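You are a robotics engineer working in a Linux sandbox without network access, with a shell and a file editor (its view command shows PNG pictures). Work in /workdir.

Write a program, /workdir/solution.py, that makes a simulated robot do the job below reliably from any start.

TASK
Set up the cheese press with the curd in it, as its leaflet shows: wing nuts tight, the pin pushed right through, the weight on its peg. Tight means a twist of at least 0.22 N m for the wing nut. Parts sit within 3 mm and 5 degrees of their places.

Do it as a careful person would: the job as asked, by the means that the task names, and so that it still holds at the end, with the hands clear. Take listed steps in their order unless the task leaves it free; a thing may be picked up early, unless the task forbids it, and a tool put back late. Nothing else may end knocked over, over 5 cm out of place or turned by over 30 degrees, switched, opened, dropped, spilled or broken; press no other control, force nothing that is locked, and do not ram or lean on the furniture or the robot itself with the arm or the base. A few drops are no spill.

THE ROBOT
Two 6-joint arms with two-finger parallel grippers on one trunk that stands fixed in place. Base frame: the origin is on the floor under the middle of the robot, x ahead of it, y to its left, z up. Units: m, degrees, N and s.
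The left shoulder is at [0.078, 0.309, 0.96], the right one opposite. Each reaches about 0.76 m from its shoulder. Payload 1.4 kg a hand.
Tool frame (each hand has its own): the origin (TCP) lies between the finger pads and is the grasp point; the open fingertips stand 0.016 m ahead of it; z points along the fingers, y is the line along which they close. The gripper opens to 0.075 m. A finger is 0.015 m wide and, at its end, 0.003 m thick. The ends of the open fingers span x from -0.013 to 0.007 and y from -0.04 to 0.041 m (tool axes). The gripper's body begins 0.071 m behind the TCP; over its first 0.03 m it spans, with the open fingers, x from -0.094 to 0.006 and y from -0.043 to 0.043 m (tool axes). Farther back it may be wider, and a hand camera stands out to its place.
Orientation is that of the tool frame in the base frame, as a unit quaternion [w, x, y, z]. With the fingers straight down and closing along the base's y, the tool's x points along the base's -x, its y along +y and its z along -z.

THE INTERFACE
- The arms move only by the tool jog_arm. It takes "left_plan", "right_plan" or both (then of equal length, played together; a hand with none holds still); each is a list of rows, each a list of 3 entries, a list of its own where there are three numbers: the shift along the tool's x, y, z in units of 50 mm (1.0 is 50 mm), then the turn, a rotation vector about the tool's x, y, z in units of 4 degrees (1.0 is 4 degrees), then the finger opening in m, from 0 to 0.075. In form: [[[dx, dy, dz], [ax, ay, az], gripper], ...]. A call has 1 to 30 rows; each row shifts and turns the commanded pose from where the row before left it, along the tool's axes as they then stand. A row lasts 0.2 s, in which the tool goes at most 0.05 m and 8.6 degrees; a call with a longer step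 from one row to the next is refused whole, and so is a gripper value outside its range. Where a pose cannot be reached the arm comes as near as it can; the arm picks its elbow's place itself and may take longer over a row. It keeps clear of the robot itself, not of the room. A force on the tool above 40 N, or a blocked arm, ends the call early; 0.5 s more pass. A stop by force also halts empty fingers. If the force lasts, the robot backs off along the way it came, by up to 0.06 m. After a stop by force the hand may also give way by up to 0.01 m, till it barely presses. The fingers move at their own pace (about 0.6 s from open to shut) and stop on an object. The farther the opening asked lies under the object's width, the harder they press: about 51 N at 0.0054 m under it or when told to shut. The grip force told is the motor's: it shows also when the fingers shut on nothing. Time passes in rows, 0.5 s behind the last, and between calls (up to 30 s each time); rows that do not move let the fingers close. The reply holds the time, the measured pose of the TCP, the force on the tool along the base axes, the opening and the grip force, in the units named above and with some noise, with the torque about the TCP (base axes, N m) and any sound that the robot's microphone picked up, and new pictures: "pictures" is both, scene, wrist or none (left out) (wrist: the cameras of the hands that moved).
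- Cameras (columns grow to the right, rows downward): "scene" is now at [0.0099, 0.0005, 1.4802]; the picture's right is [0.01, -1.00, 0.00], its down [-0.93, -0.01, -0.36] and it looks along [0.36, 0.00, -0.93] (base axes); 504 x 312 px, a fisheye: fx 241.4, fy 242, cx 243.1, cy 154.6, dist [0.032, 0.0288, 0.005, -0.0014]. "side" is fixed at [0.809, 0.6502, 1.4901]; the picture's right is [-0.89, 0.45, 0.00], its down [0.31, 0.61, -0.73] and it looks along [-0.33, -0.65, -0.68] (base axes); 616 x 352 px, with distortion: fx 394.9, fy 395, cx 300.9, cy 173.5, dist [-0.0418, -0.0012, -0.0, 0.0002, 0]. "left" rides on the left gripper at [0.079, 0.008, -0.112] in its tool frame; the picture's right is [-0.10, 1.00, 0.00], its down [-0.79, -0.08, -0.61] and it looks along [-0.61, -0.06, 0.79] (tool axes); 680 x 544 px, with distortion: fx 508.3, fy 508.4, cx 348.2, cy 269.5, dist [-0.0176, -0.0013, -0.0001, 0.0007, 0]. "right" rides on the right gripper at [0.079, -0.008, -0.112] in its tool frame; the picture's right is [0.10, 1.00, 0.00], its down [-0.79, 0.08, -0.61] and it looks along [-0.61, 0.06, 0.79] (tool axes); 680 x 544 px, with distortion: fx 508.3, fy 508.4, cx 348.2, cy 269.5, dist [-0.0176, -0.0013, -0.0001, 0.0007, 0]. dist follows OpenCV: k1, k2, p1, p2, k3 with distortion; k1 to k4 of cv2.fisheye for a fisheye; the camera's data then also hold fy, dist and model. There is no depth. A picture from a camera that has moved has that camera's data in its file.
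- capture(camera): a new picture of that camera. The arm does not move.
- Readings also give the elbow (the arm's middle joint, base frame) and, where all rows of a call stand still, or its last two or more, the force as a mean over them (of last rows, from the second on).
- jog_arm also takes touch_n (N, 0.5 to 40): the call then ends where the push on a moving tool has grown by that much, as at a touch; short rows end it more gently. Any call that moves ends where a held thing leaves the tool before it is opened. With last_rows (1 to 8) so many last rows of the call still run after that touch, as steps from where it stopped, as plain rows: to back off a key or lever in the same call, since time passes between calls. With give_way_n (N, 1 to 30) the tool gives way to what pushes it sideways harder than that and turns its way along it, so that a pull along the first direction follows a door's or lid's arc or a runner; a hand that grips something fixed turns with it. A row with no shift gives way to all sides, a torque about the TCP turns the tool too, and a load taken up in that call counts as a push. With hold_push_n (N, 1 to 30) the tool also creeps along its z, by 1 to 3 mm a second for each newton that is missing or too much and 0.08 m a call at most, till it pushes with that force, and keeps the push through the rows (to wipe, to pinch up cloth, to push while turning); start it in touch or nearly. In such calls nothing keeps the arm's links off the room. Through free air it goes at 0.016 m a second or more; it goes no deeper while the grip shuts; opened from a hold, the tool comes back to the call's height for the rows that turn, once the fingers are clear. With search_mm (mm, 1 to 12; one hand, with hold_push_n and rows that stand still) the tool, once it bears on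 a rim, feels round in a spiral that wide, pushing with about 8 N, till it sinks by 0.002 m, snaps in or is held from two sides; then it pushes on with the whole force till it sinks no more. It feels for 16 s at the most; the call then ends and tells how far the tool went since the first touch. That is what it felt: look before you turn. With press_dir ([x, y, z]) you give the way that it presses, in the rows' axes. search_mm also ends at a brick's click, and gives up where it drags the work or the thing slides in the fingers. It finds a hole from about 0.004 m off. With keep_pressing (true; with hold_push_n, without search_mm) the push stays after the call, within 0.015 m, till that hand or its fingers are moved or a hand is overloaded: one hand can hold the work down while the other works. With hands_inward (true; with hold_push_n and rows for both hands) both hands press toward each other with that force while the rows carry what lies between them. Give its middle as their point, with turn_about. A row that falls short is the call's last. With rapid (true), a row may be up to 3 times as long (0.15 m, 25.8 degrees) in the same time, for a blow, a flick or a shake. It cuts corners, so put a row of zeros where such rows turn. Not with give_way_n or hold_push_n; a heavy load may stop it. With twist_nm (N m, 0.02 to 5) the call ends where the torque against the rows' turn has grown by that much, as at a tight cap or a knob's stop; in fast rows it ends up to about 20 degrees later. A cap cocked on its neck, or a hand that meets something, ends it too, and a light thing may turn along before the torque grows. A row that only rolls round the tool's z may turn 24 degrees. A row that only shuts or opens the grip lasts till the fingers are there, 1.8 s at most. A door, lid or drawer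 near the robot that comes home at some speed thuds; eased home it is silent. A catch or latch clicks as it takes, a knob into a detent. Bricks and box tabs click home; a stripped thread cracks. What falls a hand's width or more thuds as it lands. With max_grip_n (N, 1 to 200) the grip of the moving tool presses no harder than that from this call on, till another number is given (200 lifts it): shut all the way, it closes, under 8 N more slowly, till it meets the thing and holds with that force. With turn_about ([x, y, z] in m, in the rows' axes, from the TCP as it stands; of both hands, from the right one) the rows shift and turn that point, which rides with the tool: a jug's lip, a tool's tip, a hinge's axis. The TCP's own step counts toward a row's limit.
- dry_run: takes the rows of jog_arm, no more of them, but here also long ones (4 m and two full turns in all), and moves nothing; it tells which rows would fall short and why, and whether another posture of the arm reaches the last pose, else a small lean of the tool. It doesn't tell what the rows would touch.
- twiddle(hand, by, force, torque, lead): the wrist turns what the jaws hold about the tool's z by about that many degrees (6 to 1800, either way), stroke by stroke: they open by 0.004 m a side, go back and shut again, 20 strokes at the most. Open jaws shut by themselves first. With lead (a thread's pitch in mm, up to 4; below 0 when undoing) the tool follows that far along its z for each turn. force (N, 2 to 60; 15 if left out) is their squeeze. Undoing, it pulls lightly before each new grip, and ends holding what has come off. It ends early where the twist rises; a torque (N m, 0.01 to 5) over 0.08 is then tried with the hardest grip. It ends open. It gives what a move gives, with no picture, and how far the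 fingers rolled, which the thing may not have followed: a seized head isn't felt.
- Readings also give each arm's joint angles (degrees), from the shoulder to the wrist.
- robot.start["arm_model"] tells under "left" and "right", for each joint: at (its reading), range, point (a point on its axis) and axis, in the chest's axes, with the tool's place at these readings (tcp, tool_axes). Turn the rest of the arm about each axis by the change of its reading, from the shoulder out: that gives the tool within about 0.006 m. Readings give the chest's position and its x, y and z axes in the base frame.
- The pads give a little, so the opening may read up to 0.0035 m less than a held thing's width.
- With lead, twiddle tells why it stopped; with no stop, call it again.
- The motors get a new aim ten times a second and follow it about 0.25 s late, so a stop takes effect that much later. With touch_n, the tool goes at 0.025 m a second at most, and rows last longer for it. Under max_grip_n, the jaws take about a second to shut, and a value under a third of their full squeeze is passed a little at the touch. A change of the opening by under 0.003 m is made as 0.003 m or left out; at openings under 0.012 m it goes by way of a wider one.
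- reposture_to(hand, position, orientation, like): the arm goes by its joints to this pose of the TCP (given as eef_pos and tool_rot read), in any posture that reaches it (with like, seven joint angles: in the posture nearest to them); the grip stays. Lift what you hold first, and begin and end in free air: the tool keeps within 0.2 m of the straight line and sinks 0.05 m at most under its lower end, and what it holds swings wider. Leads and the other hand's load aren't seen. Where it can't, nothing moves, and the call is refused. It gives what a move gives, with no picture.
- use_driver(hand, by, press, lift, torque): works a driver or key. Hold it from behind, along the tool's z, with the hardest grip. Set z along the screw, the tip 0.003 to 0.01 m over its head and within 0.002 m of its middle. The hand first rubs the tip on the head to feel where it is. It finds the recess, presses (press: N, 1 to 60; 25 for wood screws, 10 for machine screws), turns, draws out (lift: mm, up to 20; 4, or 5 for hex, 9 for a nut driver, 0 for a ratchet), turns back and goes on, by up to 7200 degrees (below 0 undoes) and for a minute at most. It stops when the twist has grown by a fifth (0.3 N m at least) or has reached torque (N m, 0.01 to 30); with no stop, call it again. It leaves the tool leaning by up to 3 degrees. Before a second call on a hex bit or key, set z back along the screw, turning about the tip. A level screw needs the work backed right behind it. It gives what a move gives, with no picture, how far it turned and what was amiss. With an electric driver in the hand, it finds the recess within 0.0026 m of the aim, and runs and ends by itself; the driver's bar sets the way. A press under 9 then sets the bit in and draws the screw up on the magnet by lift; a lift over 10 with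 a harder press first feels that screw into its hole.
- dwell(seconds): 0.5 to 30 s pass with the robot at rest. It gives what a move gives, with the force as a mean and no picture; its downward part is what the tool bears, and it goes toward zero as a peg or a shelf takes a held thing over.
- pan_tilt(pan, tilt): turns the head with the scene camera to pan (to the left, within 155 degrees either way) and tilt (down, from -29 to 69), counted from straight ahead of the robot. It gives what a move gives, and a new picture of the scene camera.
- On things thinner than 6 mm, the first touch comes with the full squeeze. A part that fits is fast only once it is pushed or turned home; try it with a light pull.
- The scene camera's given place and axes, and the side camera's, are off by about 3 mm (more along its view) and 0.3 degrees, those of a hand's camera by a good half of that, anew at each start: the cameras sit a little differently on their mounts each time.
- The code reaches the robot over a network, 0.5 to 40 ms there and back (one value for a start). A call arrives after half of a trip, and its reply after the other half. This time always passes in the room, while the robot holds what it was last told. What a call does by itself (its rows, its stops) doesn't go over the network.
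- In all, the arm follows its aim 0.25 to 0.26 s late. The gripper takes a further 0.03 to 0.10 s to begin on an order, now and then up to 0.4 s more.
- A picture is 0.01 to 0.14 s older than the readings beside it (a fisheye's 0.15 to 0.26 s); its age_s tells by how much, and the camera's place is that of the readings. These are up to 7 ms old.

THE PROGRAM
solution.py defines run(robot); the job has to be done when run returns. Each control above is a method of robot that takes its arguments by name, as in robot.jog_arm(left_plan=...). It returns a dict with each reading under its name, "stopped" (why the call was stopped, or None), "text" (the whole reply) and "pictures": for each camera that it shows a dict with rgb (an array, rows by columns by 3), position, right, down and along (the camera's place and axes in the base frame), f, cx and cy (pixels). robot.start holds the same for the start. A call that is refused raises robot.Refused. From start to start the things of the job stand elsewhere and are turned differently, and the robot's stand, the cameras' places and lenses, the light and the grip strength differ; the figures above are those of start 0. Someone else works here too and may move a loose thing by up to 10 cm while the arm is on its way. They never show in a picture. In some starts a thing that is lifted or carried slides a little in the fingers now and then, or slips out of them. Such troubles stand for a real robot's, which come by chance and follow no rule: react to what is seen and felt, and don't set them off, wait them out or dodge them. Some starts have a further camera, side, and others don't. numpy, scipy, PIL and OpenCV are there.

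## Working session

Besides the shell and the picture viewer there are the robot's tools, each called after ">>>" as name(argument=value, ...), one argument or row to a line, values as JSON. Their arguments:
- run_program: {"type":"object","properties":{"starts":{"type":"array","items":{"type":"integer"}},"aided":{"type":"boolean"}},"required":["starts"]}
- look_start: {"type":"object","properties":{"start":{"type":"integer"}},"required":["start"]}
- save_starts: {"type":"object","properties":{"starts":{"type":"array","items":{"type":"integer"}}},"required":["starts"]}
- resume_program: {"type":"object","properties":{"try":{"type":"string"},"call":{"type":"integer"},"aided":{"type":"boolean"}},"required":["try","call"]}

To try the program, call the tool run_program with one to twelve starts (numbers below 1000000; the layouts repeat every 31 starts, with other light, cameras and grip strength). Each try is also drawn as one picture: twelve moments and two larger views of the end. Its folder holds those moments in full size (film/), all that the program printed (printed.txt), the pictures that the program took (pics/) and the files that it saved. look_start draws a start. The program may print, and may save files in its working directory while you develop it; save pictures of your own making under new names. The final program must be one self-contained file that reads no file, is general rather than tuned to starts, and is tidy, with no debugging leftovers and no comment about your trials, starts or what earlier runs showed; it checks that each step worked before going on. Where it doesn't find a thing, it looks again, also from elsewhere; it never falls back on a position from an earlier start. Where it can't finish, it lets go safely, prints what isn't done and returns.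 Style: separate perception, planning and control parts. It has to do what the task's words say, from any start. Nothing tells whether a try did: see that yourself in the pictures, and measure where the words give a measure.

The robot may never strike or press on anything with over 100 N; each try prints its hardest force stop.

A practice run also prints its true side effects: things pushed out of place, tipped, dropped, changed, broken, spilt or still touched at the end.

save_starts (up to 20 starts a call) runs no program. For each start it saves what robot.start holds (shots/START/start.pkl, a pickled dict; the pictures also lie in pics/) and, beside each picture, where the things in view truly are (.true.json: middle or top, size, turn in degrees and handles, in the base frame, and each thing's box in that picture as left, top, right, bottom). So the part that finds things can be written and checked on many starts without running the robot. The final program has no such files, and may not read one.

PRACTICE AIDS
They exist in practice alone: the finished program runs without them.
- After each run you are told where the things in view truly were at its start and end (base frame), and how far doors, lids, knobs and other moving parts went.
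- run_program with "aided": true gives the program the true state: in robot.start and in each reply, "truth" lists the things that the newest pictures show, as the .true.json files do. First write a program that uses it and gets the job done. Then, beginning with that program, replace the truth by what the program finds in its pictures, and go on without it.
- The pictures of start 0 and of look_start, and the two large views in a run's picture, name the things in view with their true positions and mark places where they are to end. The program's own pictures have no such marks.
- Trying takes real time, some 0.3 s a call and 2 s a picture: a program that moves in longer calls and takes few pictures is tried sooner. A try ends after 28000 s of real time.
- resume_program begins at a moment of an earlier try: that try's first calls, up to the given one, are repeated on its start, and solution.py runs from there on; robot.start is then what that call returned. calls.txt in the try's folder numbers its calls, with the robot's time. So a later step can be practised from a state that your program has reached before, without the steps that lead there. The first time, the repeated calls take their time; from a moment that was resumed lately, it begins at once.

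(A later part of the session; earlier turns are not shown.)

View /workdir/tmp/a.png

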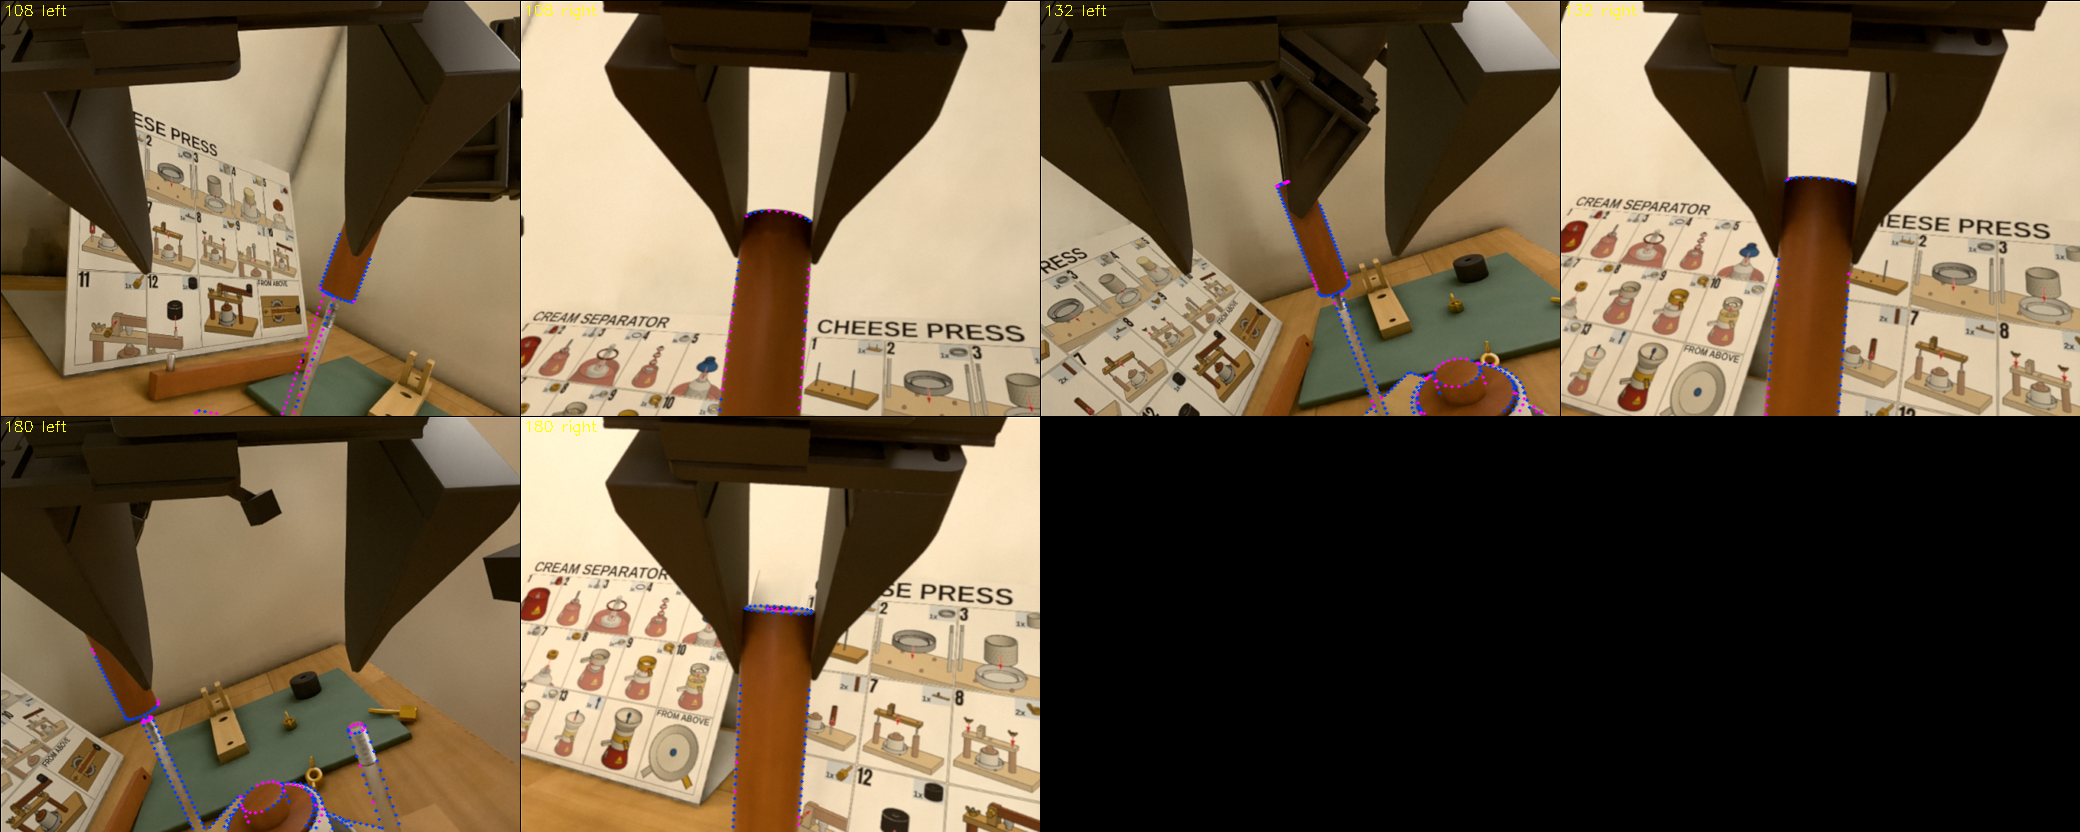

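```bash
cd /workdir; export OMP_NUM_THREADS=1 OPENBLAS_NUM_THREADS=1; sed -n 120,274p src/22_view.py; sed -n 160,237p src/26_scene.py
```

```text
    FAINT = 0.018

    def __init__(self, picture, camera, postures):
        self.lens, self.camera, self.postures = Lens(picture), camera, dict(postures)
        self.rgb = np.asarray(picture["rgb"])
        tone = cv2.GaussianBlur(np.log(self.rgb.astype(np.float32) + 25), (0, 0), 0.6)
        tone = tone @ np.float32([[0.4, 1.0, 0.35], [0.45, -1.0, 0.35], [0.15, 0, -0.7]])
        dx, dy = (cv2.Scharr(tone, cv2.CV_32F, *order) / 32 for order in ((1, 0), (0, 1)))
        xx, xy, yy = np.sum(dx * dx, axis=2), np.sum(dx * dy, axis=2), np.sum(dy * dy, axis=2)
        self.slopes = np.dstack([xx + yy, xx - yy, 2 * xy]).astype(np.float16)

    def labels(self, wood):
        """Each pixel's stuff; unknown on the hands and on the picture's border."""
        tint = (tints(cv2.GaussianBlur(self.rgb, (0, 0), 0.8)) - wood).astype(np.float32)
        best, labels = np.full(tint.shape[:2], np.inf), np.zeros(tint.shape[:2], np.uint8)
        for label, (mean, spread) in enumerate(np.float32(list(TINTS.values()))):
            cost = (6 + np.square(tint - mean) @ spread ** -2) * np.prod(spread) ** 0.22
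            labels[cost < best], best = label, np.minimum(cost, best)
        labels[(self.rgb[..., 0] > 250) & (labels != STUFFS.index("red"))] = STUFFS.index("glare")
        labels[(self.rgb[..., 1] > 236) | (self.rgb[..., 2] > 200)] = STUFFS.index("grey")
        labels[self.covered([body for posture in self.postures.values() for body in posture.bodies()], 5)] = UNKNOWN
        labels[[0, -1]] = labels[:, [0, -1]] = UNKNOWN
        return labels

    def covered(self, bodies, grow):
        back = inverse(self.pose())
        return self.lens.covered([(shape, back @ pose) for shape, pose in bodies], grow) > 0

    def pose(self):
        return self.camera.pose(self.postures)

    def project(self, points):
        return self.lens.project(carry(inverse(self.pose()), points))

    def unhidden(self, points, things, held_by=None):
        """Which points neither a thing nor a hand covers."""
        eye = self.pose()[:3, 3]
        clear = in_sight(points, eye, [(t.shape, t.pose(self.postures)) for t in things], -0.4 * MM)
        for hand, posture in self.postures.items():
            clear &= in_sight(points, eye, posture.bodies(), (0.3 if hand == held_by else 2) * MM)
        return clear

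    def edges_of(self, thing, things):
        """The thing's visible edge points with their pixels, normals in the picture, weights and ways out."""
        line = Outline(thing.shape, thing.pose(self.postures), self.pose()[:3, 3])
        pixels = self.project(line.points)
        keep = self.lens.shows(pixels)
        keep[keep] = self.unhidden(line.corners[keep], {thing, *things}, thing.parent)
        along = self.project(line.points[keep] + line.tangents[keep] * thing.shape.step) - pixels[keep]
        weights = line.trust[keep] * np.minimum(1, norm(along) / 6)
        return line.points[keep], pixels[keep], unit(along[:, ::-1] * [1, -1]), weights, line.out[keep]

    def edges_near(self, pixels, normals, reach):
        """Offsets and clearness of the few best edges across each normal."""
        steps = np.arange(-reach - 1, reach + 2)
        lines = pixels[:, None] + steps[:, None] * normals[:, None]
        low, high = np.maximum(lines.min(axis=(0, 1)) - 3, 0).astype(int), (lines.max(axis=(0, 1)) + 4).astype(int)
        slopes = sample(self.slopes[low[1]:high[1], low[0]:high[0]].astype(np.float32), lines - low, cv2.INTER_CUBIC)
        doubled = np.c_[normals[:, 0] ** 2 - normals[:, 1] ** 2, 2 * normals[:, 0] * normals[:, 1]]
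        across = np.sum(slopes[..., 1:] * doubled[:, None], axis=2)
        power = np.sqrt(np.maximum(slopes[..., 0] + across, 0) / 2)
        before, here, after = power[:, :-2], power[:, 1:-1], power[:, 2:]
        aligned = np.clip(2.5 * across / (np.abs(slopes[..., 0]) + 1e-9) - 1.2, 0, 1)[:, 1:-1]
        clear = here ** 2 / (here ** 2 + self.FAINT ** 2) * aligned * ((here > before) & (here >= after))
        offsets = steps[1:-1] + np.clip((after - before) / (2 * (2 * here - before - after) + 1e-9), -0.5, 0.5)
        best = np.argsort(-clear, axis=1)[:, :max(4, reach // 5)]
        return np.take_along_axis(offsets, best, 1), np.take_along_axis(clear, best, 1)


class Match:
    """The edges of one thing in one view, with the picture's edges near them."""

    def __init__(self, view, thing, things, reach):
        self.view, self.thing = view, thing
        self.points, pixels, normals, self.weights, out = view.edges_of(thing, things)
        if self.weights.sum() < 6:
            return
        self.offsets, self.clear = view.edges_near(pixels, normals, reach)
        moved = view.project(self.points + 0.1 * MM * np.eye(3)[:, None]) - pixels
        slope = np.sum(moved * normals, axis=2).T / (0.1 * MM)
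        self.rows, self.swell = np.hstack([slope, np.cross(self.points, slope)]), np.sum(slope * out, axis=1)

    def twists(self, errors):
        """The twists that the errors give the thing against the camera."""
        twists = np.zeros((6, 6 * len(errors.slots)))
        for sign, frame in ((1, self.thing), (-1, self.view.camera)):
            for error, lever in frame.levers(self.view.postures):
                if error in errors.slots:
                    twists[:, errors.slots[error]] += sign * lever
        return twists

    def pull(self, moved, width):
        """Where each edge point is drawn to, and how surely."""
        near = self.clear * np.exp(-0.5 * ((self.offsets - moved[..., None]) / width) ** 2)
        total = near.sum(axis=-1)
        return np.sum(near * self.offsets, axis=-1) / (total + 1e-9), total / (total + 0.15)

    def weighted(self, weights):
        """The rows times their weights, less what a slightly thicker or thinner outline would explain."""
        share = weights * self.swell
        return self.rows.T * weights - np.outer(self.rows.T @ share, share) / (share @ self.swell + (0.25 * MM) ** -2)

    def supported(self, moved):
        return np.max(self.clear * np.exp(-0.5 * ((self.offsets - moved[..., None]) / 1.3) ** 2), axis=-1) @ self.weights


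def extent(matches):
    return sum(match.weights.sum() for match in matches)


def support(matches):
    """The share of the edges that the pictures bear out."""
    return sum(match.supported(np.zeros(1)) for match in matches) / (extent(matches) + 8)


def matches_of(views, seen, things, reach):
    matches = [Match(view, thing, things, reach) for view in views for thing in seen]
    return [match for match in matches if match.weights.sum() >= 6]


def adjust(views, seen, free, things=(), reaches=(8, 4, 3)):
    """Changes the free errors till the edges of the seen things lie on those in the views."""
    errors = Errors(free)
    stiffness = errors.spreads() ** -2
    for reach in reaches:
        matches, values, step = matches_of(views, seen, things, reach), errors.values(), np.zeros(len(stiffness))
        twists = [match.twists(errors) for match in matches]
        for width in np.geomspace(reach / 2, max(0.8, reach / 5), 6):
            normal, drive = np.diag(stiffness), -stiffness * values
            for match, twist in zip(matches, twists):
                target, sure = match.pull(match.rows @ (twist @ step), width)
                weights = match.weights * sure * min(1, 80 / match.weights.sum()) / max(1, width / 2) ** 2
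                weighted = match.weighted(weights) if width < 1.3 else match.rows.T * weights
                normal += twist.T @ (weighted @ match.rows) @ twist
                drive += twist.T @ (weighted @ target)
            step = np.linalg.solve(normal, drive)
        errors.set(values + step)


def leaps(matches, errors, rng, least):
    """Up to two values of the errors that bring the edges onto others farther off, with at least this support."""
    if not matches:
        return []
    rows = [(match.rows @ match.twists(errors) * errors.spreads()).astype(np.float32) for match in matches]
    steps = rng.normal(size=(80, len(errors.values()))) * rng.uniform(0.17, 0.75, (80, 1))
    for width in np.geomspace(rng.uniform(6, 20), 1.5, 7).tolist():
        normal, drive = np.eye(steps.shape[1]), 0
        for match, own in zip(matches, rows):
            target, sure = match.pull(steps @ own.T, width)
            weighted = own.T * (match.weights * sure / max(1, width / 2) ** 2).astype(np.float32)[:, None]
            normal, drive = normal + weighted @ own, drive + weighted @ target[..., None].astype(np.float32)
        steps = np.linalg.solve(normal, drive)[..., 0]
    fits = sum(match.supported(steps @ own.T) for match, own in zip(matches, rows)) / (extent(matches) + 8)
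    steps = steps[np.argsort(0.04 * norm(steps) - fits)[:np.sum(fits > least)]]
    return errors.values() + np.vstack([steps[:1], steps[norm(steps - steps[:1]) > 0.3][:1]]) * errors.spreads()
        group, spread, tried = self.group(thing), thing.error.spread, []
        score, fit, leap, best = fit_from(errors.values(), (8, 4, 3))
        thing.error.spread = 4 * spread
        for count, enough in enumerate(np.linspace(0.68 if thing.kind == "base" else 0.76, 0.52, 14)):
            if fit < enough:
                errors.set(best)
                thing.error.value = thing.error.value + 2 * spread * self.rng.normal(size=6) * (count % 3 > 0)
                for start in leaps(matches_of(views, group, self.things, 50), errors, self.rng, score - 0.08):
                    if norm(off_by(np.array(tried), start)).min() > 0.7 and (found := fit_from(start, (6, 3)))[0] > score + 0.03:
                        score, fit, leap, best = found
        errors.set(best)
        thing.error.spread = spread
        if leap > 2:
            thing.recentre()
        self.follow(views, [thing], seen, [3])
        return self.fit(thing, views)

    def fit(self, thing, views):
        """The share of the thing's edges that the views bear out."""
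        return support(matches_of(views, self.group(thing), self.things, 3))

    def tint(self, thing, views):
        """How well the colours in the views speak for the thing."""
        points, votes = carry(thing.pose(), thing.shape.tinted[:, 0] + MM * thing.shape.tinted[:, 1]), [0]
        for view in views:
            pixels = view.lens.index(carry(inverse(view.pose()), points[view.unhidden(points, self.things)]))
            votes.extend(likeness(thing.shape.stuff)[view.labels(self.wood[view.camera.parent]).ravel()[pixels]])
        return np.mean(votes)

    def confirm(self, thing, views):
        """False if the views show that a part does not sit in the press as is assumed; it then counts as loose."""
        self.follow(views, self.shifting(thing.parent) + [thing], self.press())
        for shifted in self.shifting(thing.parent):
            self.catch(shifted, views, self.press())
        seated, fit = (thing.local(), thing.error.spread, thing.parent, thing.pivot), self.fit(thing, views)
        shown, play = extent(matches_of(views, [thing], self.things, 3)), thing.play()
        middle, axis = thing.middle(), thing.pose()[:3, 2]
        thing.assume(thing.local(), spread_of([2, 2, 4], 3), thing.parent)
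        best = self.catch(thing, views, self.press())
        elsewhere = norm(thing.middle() - middle) > play or angle_between(thing.pose()[:3, 2], axis) > 5 * DEG
        if elsewhere and best > max(fit + 0.2, 0.5) or shown > 40 and (fit if elsewhere else best) < 0.22:
            thing.assume(thing.pose(), LOCATED)
            return False
        thing.assume(*seated)
        return True

    def discover(self, thing, guesses, views):
        """Adds a part to the press if the views clearly show it near one of these poses on its host."""
        def fit_at(guess):
            thing.assume(guess, *seated)
            return self.fit(thing, views)

        before, seated = self.things, (thing.error.spread, thing.parent, thing.pivot)
        self.things = self.besides(thing) + [thing]
        for shifted in self.shifting(thing.parent):
            self.catch(shifted, views, self.press())
        fit_at(max(guesses, key=fit_at))
        middle, least_tint = thing.middle(), -1 if thing.shape.shiny else 0 if thing.shape.stuff == "red" else -0.3
        if (self.catch(thing, views, self.press()) > 0.4 and norm(thing.middle() - middle) < thing.play()
                and self.tint(thing, views) > least_tint and self.confirm(thing, views)):
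            return True
        self.things = before
        thing.assume(guesses[0], *seated)
        return False

    def locate(self, thing, views, radius):
        """Looks for a thing within a radius of where it was; False if it is not there."""
        self.things.remove(thing)
        self.follow(views, [])
        cells = self.cells(Search.CELL)
        search = Search(self, self.sheets(views), cells[norm(cells - thing.middle()[:2]) < radius])
        found, fit = max(search.best_of(thing.kind, [thing.pose()]), search.find(thing.kind), key=lambda f: f[1])
        self.things.append(thing)
        if fit > 0.4:
            thing.assume(found.pose(), found.error.spread / 2)
            self.catch(thing, views)
            thing.assume(thing.pose(), LEVEL if thing.kind in FLAT else LOCATED)
        return fit > 0.4
```

```bash
cd /workdir; export OMP_NUM_THREADS=1 OPENBLAS_NUM_THREADS=1; cat > tmp/s2.py <<'E'
import sys,glob,re; sys.path.insert(0,'/workdir/dev')
from hlib import *
for d in sorted(glob.glob(f'/workdir/runs/05[12]_start*')):
    out=[];n=0;on=False
    for l in open(d+'/log.txt'):
        if ' lift ' in l:
            on=True; kind=l.split()[2]
            if n==0: vn=l.split()[1]
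        if on and 'stroke 0 ' in l: n+=1
        if on and (' confirm ' in l or '!!' in l or ' level ' in l or 'grip' in l):
            if n and kind in sys.argv[1:]:
                sc,views,free,seen,_=undump(f'{d}/v{int(vn[1:]):03d}.pkl'); t=free[-1]
                own=[v for v in views if v.camera.parent==t.parent][0]; P=own.postures
                host=sc.all(seat_of(kind).host)[0]; foc=carry(t.pose(P),seat_of(kind).foci).mean(0)
                ex=[extent(matches_of([v],sc.press(),sc.things,3)) for v in sorted(views,key=lambda v:v is not own)]
                rays=[unit((v.pose()[:3,3]-foc)*[1,1,0]) for v in views]
                out.append(f'{kind[:3]}{n}'+('!' if '!!' in l else '')+f' tilt{angle_between(P[t.parent].pose()[:3,2],-Z)/DEG:.0f} r{norm((foc-P[t.parent].limb.chain.foot)[:2])/MM:.0f} ex{ex[0]:.0f}/{ex[-1]:.0f} ang{angle_between(rays[0],rays[-1])/DEG:.0f} sp{P[t.parent].limb.chain.spare(P[t.parent].joints())/DEG:.0f}')
            n=0; on=False
    print(d[-2:],*out,sep=' | ')
E
python tmp/s2.py pillar; python tmp/s2.py nut;  python tmp/s2.py lever; sed -n 75,98p src/15_chain.py
```

```text
62 | pil1 tilt74 r452 ex0/161 ang76 sp40 | pil1 tilt61 r616 ex0/110 ang91 sp52
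64 | pil3 tilt14 r334 ex368/150 ang144 sp24 | pil1 tilt28 r451 ex19/320 ang114 sp39
67
72 | pil4 tilt30 r488 ex251/41 ang133 sp35 | pil2 tilt63 r633 ex0/239 ang131 sp51
75 | pil1 tilt14 r388 ex223/424 ang129 sp22 | pil2 tilt30 r461 ex0/154 ang79 sp38
79 | pil1 tilt13 r319 ex492/478 ang145 sp26 | pil2 tilt29 r455 ex0/455 ang145 sp39
84
85 | pil1 tilt15 r387 ex200/94 ang61 sp22 | pil1 tilt58 r593 ex134/157 ang55 sp6
86 | pil1 tilt15 r315 ex321/149 ang127 sp27 | pil1 tilt29 r436 ex0/134 ang83 sp39
87 | pil2 tilt62 r441 ex0/206 ang105 sp47 | pil3 tilt29 r475 ex192/457 ang119 sp36
63 | pil1 tilt29 r444 ex73/42 ang86 sp42 | pil2! tilt29 r536 ex0/391 ang126 sp20 | pil8! tilt30 r539 ex0/429 ang103 sp23 | pil1 tilt28 r538 ex6/228 ang134 sp14
65 | pil2 tilt14 r315 ex397/35 ang132 sp26 | pil2 tilt60 r471 ex0/408 ang125 sp58
66 | pil2 tilt29 r450 ex0/234 ang109 sp40 | pil1 tilt28 r444 ex11/477 ang165 sp40
68 | pil1 tilt44 r551 ex0/381 ang122 sp41 | pil1 tilt29 r449 ex211/121 ang114 sp37
69 | pil1 tilt59 r283 ex248/124 ang164 sp30 | pil2 tilt29 r460 ex19/503 ang124 sp37
70 | pil1 tilt15 r362 ex305/271 ang56 sp23 | pil1 tilt30 r454 ex0/399 ang134 sp40
71
83 | pil1 tilt14 r336 ex345/394 ang99 sp25 | pil1 tilt46 r447 ex415/111 ang101 sp21
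90 | pil5! tilt45 r608 ex0/260 ang123 sp17 | pil1 tilt44 r425 ex0/76 ang100 sp64 | pil1 tilt30 r440 ex221/128 ang105 sp42
91 | pil1! tilt74 r570 ex0/48 ang105 sp54 | pil8! tilt58 r565 ex0/159 ang96 sp67 | pil8! tilt44 r565 ex0/181 ang89 sp41
62 | nut1 tilt2 r420 ex188/395 ang111 sp14 | nut1 tilt1 r396 ex143/66 ang57 sp14
64 | nut1 tilt1 r416 ex216/742 ang115 sp12 | nut3 tilt29 r552 ex110/152 ang81 sp17
67
72 | nut1 tilt2 r425 ex205/504 ang167 sp13 | nut4 tilt1 r364 ex149/406 ang20 sp19
75 | nut1 tilt2 r373 ex367/601 ang140 sp16 | nut3 tilt28 r536 ex94/201 ang94 sp36
79 | nut1 tilt2 r421 ex154/717 ang93 sp12 | nut4 tilt30 r534 ex101/642 ang139 sp38
84
85 | nut1 tilt2 r386 ex323/732 ang134 sp18 | nut1 tilt2 r426 ex341/514 ang16 sp14
86 | nut2 tilt2 r315 ex348/413 ang121 sp21 | nut2 tilt30 r558 ex93/510 ang123 sp17
87 | nut1 tilt1 r441 ex178/811 ang60 sp13 | nut1 tilt1 r378 ex130/242 ang141 sp21
63 | nut2 tilt30 r545 ex165/435 ang121 sp34 | nut1 tilt1 r420 ex220/354 ang39 sp12
65 | nut1 tilt18 r496 ex501/741 ang146 sp25 | nut4 tilt44 r611 ex80/122 ang123 sp36
66 | nut1 tilt32 r448 ex405/507 ang61 sp17 | nut2 tilt1 r405 ex585/502 ang72 sp11
68 | nut1 tilt19 r428 ex566/355 ang77 sp36 | nut3 tilt30 r540 ex105/422 ang112 sp39
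69 | nut1 tilt3 r283 ex580/572 ang74 sp26 | nut1 tilt16 r458 ex110/105 ang85 sp28
70 | nut1 tilt2 r363 ex347/614 ang43 sp19 | nut1 tilt17 r446 ex559/431 ang117 sp31
71
83 | nut1 tilt1 r419 ex201/617 ang110 sp13 | nut3 tilt31 r560 ex87/789 ang121 sp31
90 | nut2 tilt17 r426 ex186/519 ang65 sp15 | nut1 tilt1 r447 ex278/396 ang20 sp13
91
62 | lev5 tilt1 r401 ex315/363 ang176 sp11
64 | lev8 tilt14 r363 ex86/510 ang118 sp20
67
72 | lev1 tilt1 r398 ex110/425 ang165 sp16
75 | lev5 tilt31 r422 ex56/411 ang62 sp35
79 | lev2 tilt32 r452 ex89/659 ang73 sp28
84
85 | lev7 tilt28 r390 ex62/247 ang176 sp20
86 | lev2 tilt18 r347 ex102/558 ang31 sp26
87 | lev8! tilt2 r415 ex311/431 ang44 sp16 | lev3 tilt1 r415 ex143/374 ang15 sp18
63 | lev1 tilt14 r505 ex83/361 ang175 sp8
65 | lev2 tilt15 r360 ex82/432 ang158 sp16
66 | lev1 tilt14 r526 ex342/514 ang121 sp24
68 | lev1 tilt44 r456 ex47/610 ang125 sp47
69 | lev1 tilt15 r334 ex83/407 ang177 sp21
70 | lev1 tilt15 r535 ex341/522 ang95 sp13
71
83 | lev2 tilt14 r344 ex93/534 ang128 sp20
90 | lev2 tilt14 r426 ex103/380 ang49 sp7
91
        cover = [(2, elbow + (pitch - elbow) * t, 0.045) for t in np.linspace(0, 1, 6)]
        motor = self.axes[4] * np.sign(self.axes[4] @ self.outward)
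        cover += [(3, wrist + motor * 0.06, 0.045), (3, (wrist + pitch) / 2 + motor * 0.04, 0.04)]
        links = self.links(joints)
        centres = [carry(links[..., link, :, :], centre) for link, centre, _ in cover]
        return np.stack(centres, axis=-2), np.array([radius for _, _, radius in cover])

    def knots(self, joints):
        """The same with balls that cover the hand and its camera."""
        centres, radii = self.balls(joints)
        on_hand = carry(self.tool(joints), HAND_BALLS[:, :3])
        return np.concatenate([centres, on_hand], axis=-2), np.r_[radii, HAND_BALLS[:, 3]]

    def apart(self, joints, other, other_joints):
        """The gap to another arm, by posture of this arm and of that one."""
        (own, radii), (others, other_radii) = self.knots(joints), other.knots(other_joints)
        gaps = cdist(own.reshape(-1, 3), others.reshape(-1, 3)).reshape(own.shape[:2] + others.shape[:2])
        return np.min(gaps - radii[:, None, None] - other_radii, axis=(1, 3))

    def spare(self, joints):
        """The least angle left to a joint's end; the elbow stays bent."""
        room = np.minimum(joints - self.limits[:, 0], self.limits[:, 1] - joints).min(axis=-1)
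        return np.nan_to_num(np.minimum(room, joints[..., 2] - 24 * DEG), nan=-np.pi)
```

```bash
cd /workdir; export OMP_NUM_THREADS=1 OPENBLAS_NUM_THREADS=1; sed -n 140,163p src/20_frames.py; cat > tmp/s3.py <<'E'
import sys,glob,re; sys.path.insert(0,'/workdir/dev')
from hlib import *
res={}
for d in sorted(glob.glob(f'/workdir/runs/{sys.argv[1]}_start*')):
    cand=[]
    for l in open(d+'/log.txt'):
        if ' lift ' in l:
            kind=l.split()[2]; lift,dep=map(float,re.search(r'lift (\S+)',l)[1].split('/'))
            if lift<dep-3.5: cand.append(int(l.split()[1][1:]))
        if 'stroke 0 ' in l or '!!' in l: cand=[]
        if ' confirm ' in l and cand and kind in('pillar','nut','bridge','plunger','weight'):
            row=[]
            for sp in (0,1.5,4):
                sc,views,free,seen,_=undump(f'{d}/v{cand[0]:03d}.pkl'); t=free[-1]; P=views[-1].postures; f=P[t.parent].limb.footing
                if sp:
                    f.assume(f.local(),spread_of(sp,0.01),pivot=f.pivot); sc.follow(views,free+[f],seen,(4,3,3))
                else: sc.follow(views,free,seen,(4,3,3))
                ss=[s for s in seats() if s.kind==kind]; host=sc.all(ss[0].host)[0]
                e=min([carry(inverse(host.pose()@s.pose)@t.pose(P),s.foci).mean(0)[:2] for s in ss],key=norm)
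                row.append(norm(e)/MM)
            own=[v for v in views if v.camera.parent==t.parent]
            print(d[-2:],kind,'ex %.0f'%extent(matches_of(own,sc.press(),sc.things,3)),np.array(row),f.error.value[:3]/MM); res.setdefault(kind,[]).append(row); cand=[]
for k,v in res.items(): print('RMS',k,np.sqrt(np.mean(np.square(v),0)).round(2).tolist())
E
(python tmp/s3.py 051 > tmp/o1.txt & python tmp/s3.py 052 > tmp/o2.txt; wait); grep -h "RMS" tmp/o1.txt tmp/o2.txt; grep -h "pillar\|nut" tmp/o2.txt | head -40
```

```text
    def pose(self, postures=None):
        state = np.r_[self.joints(), self.limb.footing.error.value]
        if not np.array_equal(state, self.known[0]):
            self.known = state, self.limb.chain.tool(self.joints())
        return self.known[1]

    def levers(self, postures):
        screws = self.limb.chain.screws(self.joints())
        unshifted = screws - np.vstack([self.limb.drift, np.zeros((3, 6))])
        return [(self.error, screws), (self.limb.offsets, unshifted)] + self.limb.footing.levers(postures)

    def bodies(self):
        return hand_bodies(self.pose(), self.gap)


def read_tool(reading, hand):
    w, x, y, z = reading[hand + "_tool_rot"]
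    return pose_of(Rotation.from_quat([x, y, z, w]).as_matrix(), reading[hand + "_eef_pos"])


def read_camera(picture):
    axes = np.array([picture["right"], picture["down"], picture["along"]]).T
    return pose_of(Rotation.from_matrix(axes).as_matrix(), picture["position"])

RMS pillar [1.01, 1.03, 1.58]
RMS bridge [1.17, 1.11, 1.03]
RMS nut [0.96, 0.96, 0.99]
RMS plunger [0.7, 0.65, 0.65]
RMS weight [0.68, 0.68, 0.69]
RMS pillar [1.12, 1.08, 1.26]
RMS bridge [1.02, 0.89, 0.85]
RMS nut [0.91, 0.92, 0.9]
RMS plunger [1.31, 1.25, 1.22]
RMS weight [0.78, 0.74, 0.72]
63 pillar ex 110 [0.8 0.9 1. ] [-2.8  1.3  1.2]
63 pillar ex 17 [1.2 1.  1. ] [-7.  -1.3 -0.2]
63 nut ex 183 [0.6 0.7 0.5] [ 0.8 -0.4  0.8]
63 nut ex 225 [1. 1. 1.] [ 3.2  0.4 -0.2]
65 pillar ex 392 [0.4 0.3 0.3] [ 1.   0.9 -0.6]
65 pillar ex 0 [1.  1.1 2.2] [-2.1  1.2 -1.2]
65 nut ex 516 [0.7 0.6 0.6] [-0.2  1.6  1.1]
65 nut ex 107 [0.4 0.6 0.5] [-0.9  3.5  2. ]
66 pillar ex 0 [1.7 1.4 1.6] [-1.3  0.9  0.6]
66 pillar ex 17 [0.9 0.9 0.9] [0.1 0.9 0.9]
66 nut ex 401 [1.3 1.3 1.3] [ 0.9  0.4 -0.5]
66 nut ex 565 [0.9 0.9 0.9] [-1.3  0.4  0.7]
68 pillar ex 0 [2.4 2.4 2.3] [-0.8  0.7  0.2]
68 pillar ex 241 [0.8 0.8 0.8] [-1.4 -0.6  0.1]
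68 nut ex 572 [0.7 0.7 0.7] [-0.3 -0.5  0.3]
68 nut ex 114 [0.8 0.7 0.6] [-2.2  0.9  0.3]
69 pillar ex 246 [0.8 0.7 0.6] [-0.3  4.   1.1]
69 pillar ex 24 [1.1 0.8 0.6] [1.7 2.4 1.6]
69 nut ex 547 [1.1 1.1 1.2] [-0.1  2.7 -0.2]
69 nut ex 101 [0.8 0.8 0.8] [ 0.8  0.9 -0.3]
70 pillar ex 344 [1.3 1.2 1.2] [-0.2 -1.2 -0.8]
70 pillar ex 9 [1.1 1.2 1.3] [-0.4 -0.8  1.4]
70 nut ex 356 [1.1 1.1 1. ] [ 1.4 -1.  -0.7]
70 nut ex 548 [0.2 0.2 0.2] [0.6 0.6 0.6]
83 pillar ex 351 [0.3 0.3 0.3] [ 0.2 -2.6 -0.7]
83 pillar ex 440 [0.9 0.9 0.9] [-0.5 -0.6  0.3]
83 nut ex 189 [1.5 1.5 1.4] [-0.4  1.  -0.3]
83 nut ex 99 [1.1 1.2 1.2] [-2.4  3.  -0.9]
90 pillar ex 0 [0.8 1.  1.8] [ 0.6 -1.1 -0.6]
90 pillar ex 226 [0.6 0.7 0.9] [-1.1 -1.1  0.7]
90 nut ex 171 [0.5 0.4 0.4] [-0.8 -1.4 -0.6]
90 nut ex 274 [1.1 1.  0.9] [-0.7 -1.4  0. ]
RMS pillar [1.12, 1.08, 1.26]
RMS nut [0.91, 0.92, 0.9]
```

```bash
cd /workdir; export OMP_NUM_THREADS=1 OPENBLAS_NUM_THREADS=1; cat > tmp/s4.py <<'E'
import sys,glob,re; sys.path.insert(0,'/workdir/dev')
from hlib import *
for d in sorted(glob.glob(f'/workdir/runs/05[12]_start*')):
    for l in open(d+'/log.txt'):
        if m:=re.match(r'\d+ +v(\d+) ',l): n=int(m[1]); ll=l
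        if ' plan ' in l or ' turn ' in l: pl=l
        if m:=re.search(r'the (\w+) arm does not reach (.*)',l):
            sc,views,free,seen,_=undump(f'{d}/v{n:03d}.pkl'); p=views[-1].postures[m[1]]
            print(d[-2:],m[2],p.joints()/DEG,'|',pl.strip()[:60],'|',ll.strip()[-60:])
E
python tmp/s4.py; ./lg 052_start70 2425 2560 | head -40
```

```text
86 <insert>enter>stroke>reaching>. [46.1 51.3 49.1 51.7 93.7  2. ] | 1180 plan nut right pinch 5 cost 8.1 tilt 30 | nhand [ 0.6  0.6 -0.5][ 0.5 -7.1  0.7] base [ 1.3  0.9 -0. ]
63 <fetch>put_down>stroke>reaching>. [31.5 70.8 43.9 36.2 97.1 17.3] | 241 plan dish left pinch 3 cost 11.9 tilt 36 -> stage | 268   v24 dish fit 0.60 moved [-1.8 -1.4  1.4]
63 <insert>enter>stroke>reaching>. [47.4 52.5 32.6 69.6 88.9 -4.8] | 668 plan pillar left pinch 0 cost 0.7 tilt 30 | nhand [-2.4 -0.   1.2][ 0.  -5.8 -0. ] base [ 5.6 -3.6  0.1]
65 <screw>reach_for>stroke>reaching>. [ 27.1  28.6  81.6  47.9 110.2  37.9] | 2215 turn left pinch 2 cost 6.9 tilt 30 angle 105 | 2218   v368 catch nut 0.60 moved [ 0.2  0.1 -0.2]
66 <screw>reach_for>stroke>reaching>. [ 27.8  39.2  62.2  77.6 105.5  87.8] | 1714 turn left pinch 0 cost 10.5 tilt 15 angle 169 | 1718   v254 catch nut 0.63 moved [-0.4  0.4 -0.1]
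69 <insert>enter>stroke>reaching>. [ 65.6  43.2 115.5 -83.7  97.9   2.1] | 468 plan pillar left pinch 1 cost 5.8 tilt 15 | nhand [-0.1 -0.   0.7][ 0.   0.3 -0. ] base [-0.9 -5.1  1.2]
70 <fetch>pick>reach_for>stroke>reaching>. [35.4 70.3 50.9 15.3 87.2 -0.9] | 2446 plan lever left pinch 1 cost 9.1 tilt 45 | 2459   v379 catch lever 0.72 moved [ 18.3 -16.8  -2.1]
83 <install>insert>enter>stroke>reaching>. [44.8 48.5 51.7 53.  88.1 -0.3] | 1149 plan nut right pinch 5 cost 6.7 tilt 30 | 0 inhand [-0.   0.   2.5][ 0.3 -7.3  0.3] base [0.8 0.5 0.1]
90 <insert>enter>stroke>reaching>. [48.8 51.  40.5 43.7 90.5  0.9] | 535 plan pillar left pinch 0 cost 2.1 tilt 45 | 3 inhand [5.9 0.1 2.2][ 0.1 -5.7 -0.1] base [ 1.  -2.4  0.1]
2426 anchor right moved [1.8 0.3 0.1] lag [-0.5 1.3 -2.] [-0.4 0.6 -0.7]
2429 v377 lever fit 0.51 moved [0.7 -0.5 0.8]
2446 inspect lever True at [591.3 -94. 759.1] yaw -36.4 tilt 0.8
2446 plan lever left pinch 1 cost 9.1 tilt 45
2456 anchor left moved [7.2 -5.3 5.3] lag [-0.8 0.9 -2.4] [-0.8 -0. -0.]
2456 v378 catch lever 0.71 moved [1.3 1.5 0.1]
2459 v379 catch lever 0.72 moved [18.3 -16.8 -2.1]
2469 inspect base True at [395.2 46.7 817.5] yaw -91.7 tilt 0.0
2478 anchor right moved [2.9 -0.4 -1.4] lag [-0.4 1.3 -1.7] [-0.3 0.3 -0.2]
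2481 inspect lever True at [609. -64.6 747.] yaw -37.3 tilt 90.0
2481 plan lever right pinch 52 cost 47.6 tilt 32 -> stage
2510 v380 catch lever 0.79 moved [1.9 -0.2 -0.1]
2513 v381 catch lever 0.75 moved [-0.5 -0.1 0.]
2515 v382 catch lever 0.77 moved [0.3 -0.3 -0.1]
2515 reach True miss [1.3 1.3 -0.7]
2517 grip right gap 21.0 force 38.9
2519 v383 catch lever 0.79 moved [-0.5 0. -2.4]
2519 !! While fitting the lever: the lever cannot be put down as it is held <fetch>put_down>.
2519 v384 catch lever 0.79 moved [-0.1 0. -0.]
2528 inspect base True at [395. 46.5 817.5] yaw -91.7 tilt 0.0
2537 v385 lever fit 0.78 moved [-2.2 0.4 1.5]
2555 inspect lever True at [464.3 -406.5 769.] yaw -11.3 tilt 0.0
2555 plan lever right pinch 1 cost 7.1 tilt 0 -> stage
```

```bash
cd /workdir; export OMP_NUM_THREADS=1 OPENBLAS_NUM_THREADS=1; S=500 N=4 python dev/hv.py 052_start70 378:w 379:w 052_start66 $(awk '$1>1770 && $1<1830 && $2~/^v[0-9]/{printf "%s:35 ", substr($2,2)}' runs/052_start66/log.txt | cut -d' ' -f3-8); ./lg 052_start66 1765 1850 | grep -v "catch base" | head -32; grep -h anchor runs/052_start*/log.txt | awk '{gsub(/[][]/," "); m=sqrt($5*$5+$6*$6+$7*$7); if (m>8) print}' | tr -s ' ' | head -30
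```

```text
1766 grip left gap 16.1 force 16.6
1773 wind False read 0.28 q6 -81.4
1773 v258 nut fit 0.35 moved [0.3 -0.3 -0.4]
1777 screw False angle 60 gap -0.25
1777 turn left pinch 1 cost 36.2 tilt 15 angle 93
1781 v259 catch nut 0.58 moved [0.1 -0.1 -0.2]
1786 v260 catch nut 0.61 moved [0. 0.1 -0.2]
1789 v261 catch nut 0.59 moved [-0. 0.2 -0.1]
1789 reach True miss [-0.2 -1.6 -0.]
1793 grip left gap 35.9 force 16.9
1793 NOTE jog_arm stopped in row 10 (left hand): the held thing left the tool [0.12, -0.01, -0.06]
1798 anchor left moved [-0.1 -0.3 -0.] lag [-0.6 2.2 -4.3] [-0.7 2.2 -4.2]
1798 wind False read -0.06 q6 7.2
1798 v262 nut fit 0.34 moved [0.3 -1.4 0.6]
1803 screw False angle 93 gap -0.68
1803 turn left pinch 1 cost 36.2 tilt 15 angle 81
1804 v263 catch nut 0.53 moved [0.3 -0.2 -0.6]
1811 v264 catch nut 0.60 moved [-0. 0.3 0.2]
1814 v265 catch nut 0.63 moved [-0.4 0.2 0.6]
1814 reach True miss [0.4 -0.9 1.4]
1818 grip left gap 35.9 force 17.2
1818 NOTE jog_arm stopped in row 10 (left hand): the held thing left the tool [0.16, 0.05, 0.0]
1823 anchor left moved [0.1 -0.6 -0.1] lag [-0.5 1.5 -2.9] [-0.6 1.5 -3.]
1823 wind False read -0.05 q6 10.3
1823 v266 nut fit 0.33 moved [-0.2 -1.9 0.]
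1827 screw False angle 81 gap -0.60
1827 turn left pinch 1 cost 36.2 tilt 15 angle 82
1829 v268 catch nut 0.51 moved [0.3 -0.3 -0.5]
1836 v269 catch nut 0.58 moved [-0.1 0.3 0.1]
1840 v270 catch nut 0.56 moved [-0. 0.2 0.1]
1840 reach True miss [1.2 0.5 -0.9]
1844 grip left gap 35.9 force 17.1
265 anchor left moved -4.6 3. -17. lag -0.3 -2.4 5.1 -0.3 -3. 2.8 
1032 anchor left moved -3.9 -4.1 -6.1 lag 0.1 -1.7 2.9 0.2 -1.8 1.4 
2243 anchor left moved -5.6 3.3 8.1 lag -1. -2.1 2.7 -0.1 0.4 2. 
252 anchor left moved -1.5 -0.8 -9.3 lag -0.1 -2.4 5.1 -0. -1.8 1.8 
931 anchor right moved -1.5 -2.4 -11.3 lag -0.3 -1.7 2.2 -0.4 -1.8 -0.2 
447 anchor right moved -7.5 -1.4 -5.5 lag 0.1 -1.4 0.7 0.1 -1.3 -0.6 
438 anchor right moved -5.6 -0.1 -5.8 lag -0. -1.1 3.2 -0. -1. 1.5 
2470 anchor right moved -4.7 4.4 7.9 lag 1.3 -1.2 -0.6 0.1 0.4 -0.8 
1968 anchor left moved -5.6 2.5 -5.9 lag 0. -0.7 1.4 0. -0.7 0. 
2093 anchor left moved 3.3 -2.4 7.8 lag -0.8 0.3 -1.7 -0.5 0.2 0.2 
186 anchor right moved -5. -3.2 -8.3 lag 0.6 -0.8 2.8 0.2 -0.8 0.7 
2320 anchor left moved -12.3 8. -8.9 lag -1.8 0.6 1.6 0.1 -0. 0.6 
2456 anchor left moved 7.2 -5.3 5.3 lag -0.8 0.9 -2.4 -0.8 -0. -0. 
283 anchor left moved 6. 5.9 -9.6 lag -1.1 1.7 -1.8 -0.1 -0.2 -0.9 
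2043 anchor right moved -5.3 1.6 -6.8 lag 0.1 -2.7 3.4 -0.1 -2.7 1.6 
228 anchor left moved 13. 5.6 14.5 lag -0.6 1.1 -3.8 -0.4 0.6 -0.5 
2805 anchor right moved 7.9 1.9 4.3 lag -0.1 2.3 -5. -0. 0.8 -1.1 
```

View /workdir/tmp/a.png

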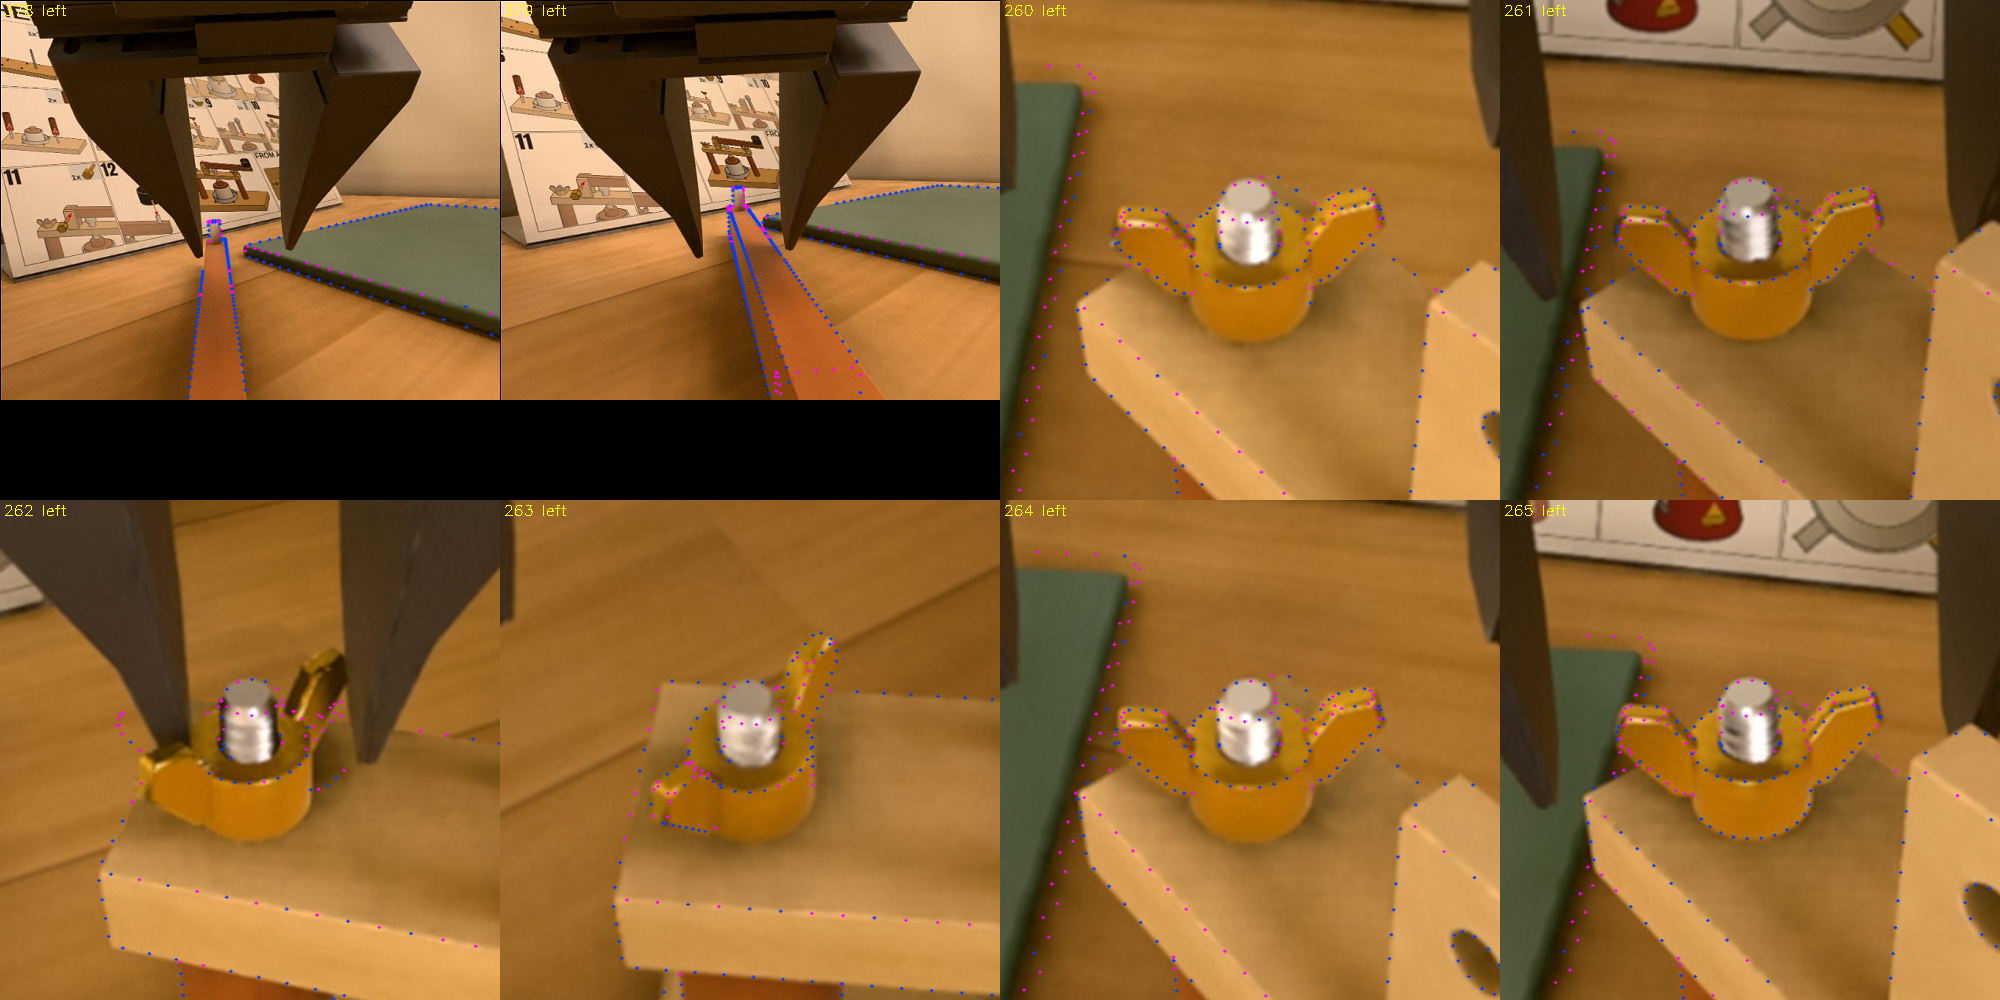

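```bash
cd /workdir; export OMP_NUM_THREADS=1 OPENBLAS_NUM_THREADS=1; cat > tmp/s5.py <<'E'
import sys,glob,re; sys.path.insert(0,'/workdir/dev')
from hlib import *
import hlib
TR={63:(3,-2),65:(-2,-2),66:(2,-3),68:(-1,0),70:(0,-3),83:(0,-3),90:(1,-3),91:(-2,-1),69:(0,0)}
for d in sorted(glob.glob(f'/workdir/runs/052_start*')):
    for l in open(d+'/log.txt'):
        if ' lift ' in l: ll=l
        if 'confirm curd' in l:
            n=int(ll.split()[1][1:]); sc,views,free,seen,_=undump(f'{d}/v{n:03d}.pkl'); t=free[-1]; P=views[-1].postures; T=P[t.parent].pose(); m,=sc.all('mould')
            ax=np.array([unit(np.cross(T[:3,1],Z)),unit(T[:3,1]*[1,1,0])])
            print(d[-2:],n,t.parent,'tilt %.0f'%(angle_between(T[:3,2],-Z)/DEG),'fwd',(ax@T[:3,2]).round(1),'gap %.1f'%(P[t.parent].gap/MM),re.search('lift \S+',ll)[0],'foot',ax@(t.pose(P)-m.pose())[:3,3]/MM,'axis',ax@t.pose(P)[:3,2]/DEG,'true end',ax[:,:2]@TR[int(d[-2:])], 'tip z %.1f'%(carry(inverse(m.pose())@T,Z*0.016)[2]/MM))
E
python tmp/s5.py 2>/dev/null
```

```text
63 64 left tilt 19 fwd [ 0.3 -0. ] gap 47.5 lift 26.1/49 foot [1.3 0.7] axis [0.2 0. ] true end [3.6 0.5] tip z 57.4
65 68 left tilt 19 fwd [ 0.3 -0. ] gap 47.0 lift 26.5/49 foot [-1.3 -1.4] axis [0.  0.1] true end [-0.8 -2.7] tip z 55.6
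66 60 left tilt 19 fwd [ 0.3 -0. ] gap 47.3 lift 30.9/49 foot [ 1.1 -0.1] axis [-2.5  0.8] true end [ 3.4 -1.2] tip z 59.8
68 72 left tilt 17 fwd [ 0.3 -0. ] gap 47.9 lift 29.9/49 foot [-0.6 -0.4] axis [-0.7  0.7] true end [-0.8 -0.6] tip z 56.8
69 43 left tilt 48 fwd [ 0.7 -0. ] gap 46.8 lift 30.4/49 foot [ 0.1 -0.1] axis [-0.7  2.2] true end [0. 0.] tip z 63.9
70 71 left tilt 18 fwd [ 0.3 -0. ] gap 47.5 lift 28.8/49 foot [0.2 0. ] axis [0.  0.6] true end [ 1.7 -2.5] tip z 60.1
83 36 left tilt 18 fwd [ 0.3 -0. ] gap 47.3 lift 29.8/49 foot [ 1.5 -0.2] axis [-1.4  0.7] true end [ 1.5 -2.6] tip z 58.4
90 55 left tilt 33 fwd [ 0.5 -0. ] gap 47.2 lift 29.6/49 foot [0.3 0. ] axis [-1.9 -0.4] true end [ 2.8 -1.5] tip z 62.5
91 84 left tilt 47 fwd [ 0.7 -0. ] gap 45.8 lift 30.2/49 foot [ 1.  -1.5] axis [-0.4 -0.3] true end [-0.6 -2.2] tip z 64.8
```

```bash
cd /workdir; export OMP_NUM_THREADS=1 OPENBLAS_NUM_THREADS=1; grep -B6 "confirm curd" runs/052_start66/log.txt | cut -c1-120; A=""; for s in 63 66 70 83; do n=$(awk '$2~/^v[0-9]/{n=substr($2,2)} /confirm curd/{print n; exit}' runs/052_start$s/log.txt); m=$(awk '/ lift /{n=substr($2,2)} /confirm curd/{print n; exit}' runs/052_start$s/log.txt); A="$A 052_start$s $m:48 $n:42"; done; RAW=1 AT="(0,0,35)" S=430 N=4 python dev/hv.py $A
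```

```text
533     stroke 34 miss [ 1.7 -1.3 -0.4]
533   v58 curd fit 0.64/0.56 lift 62.9/49 aside [-1.9 -0.1  0. ] tilt 1.1 inhand [-1.3 -0.2 -0.7][-0.5  3.4  2. ] base [
537     stroke 34 miss [-0.5 -0.6 -1. ]
537   v59 curd fit 0.64/0.55 lift 63.0/49 aside [-0.   0.5  0. ] tilt 1.3 inhand [-1.4 -0.1 -0.6][-0.4  3.4  2. ] base [
540     stroke 0 miss [ 0.5 -0.1  1.8]
540   v60 curd fit 0.58/0.47 lift 30.9/49 aside [-1.1 -0.   0. ] tilt 2.6 inhand [ 0.2  0.3 -0.7][0.4 0.7 2. ] base [-0.
550 confirm curd True fit 0.67 local [-2.5  1.3  2.4]
```

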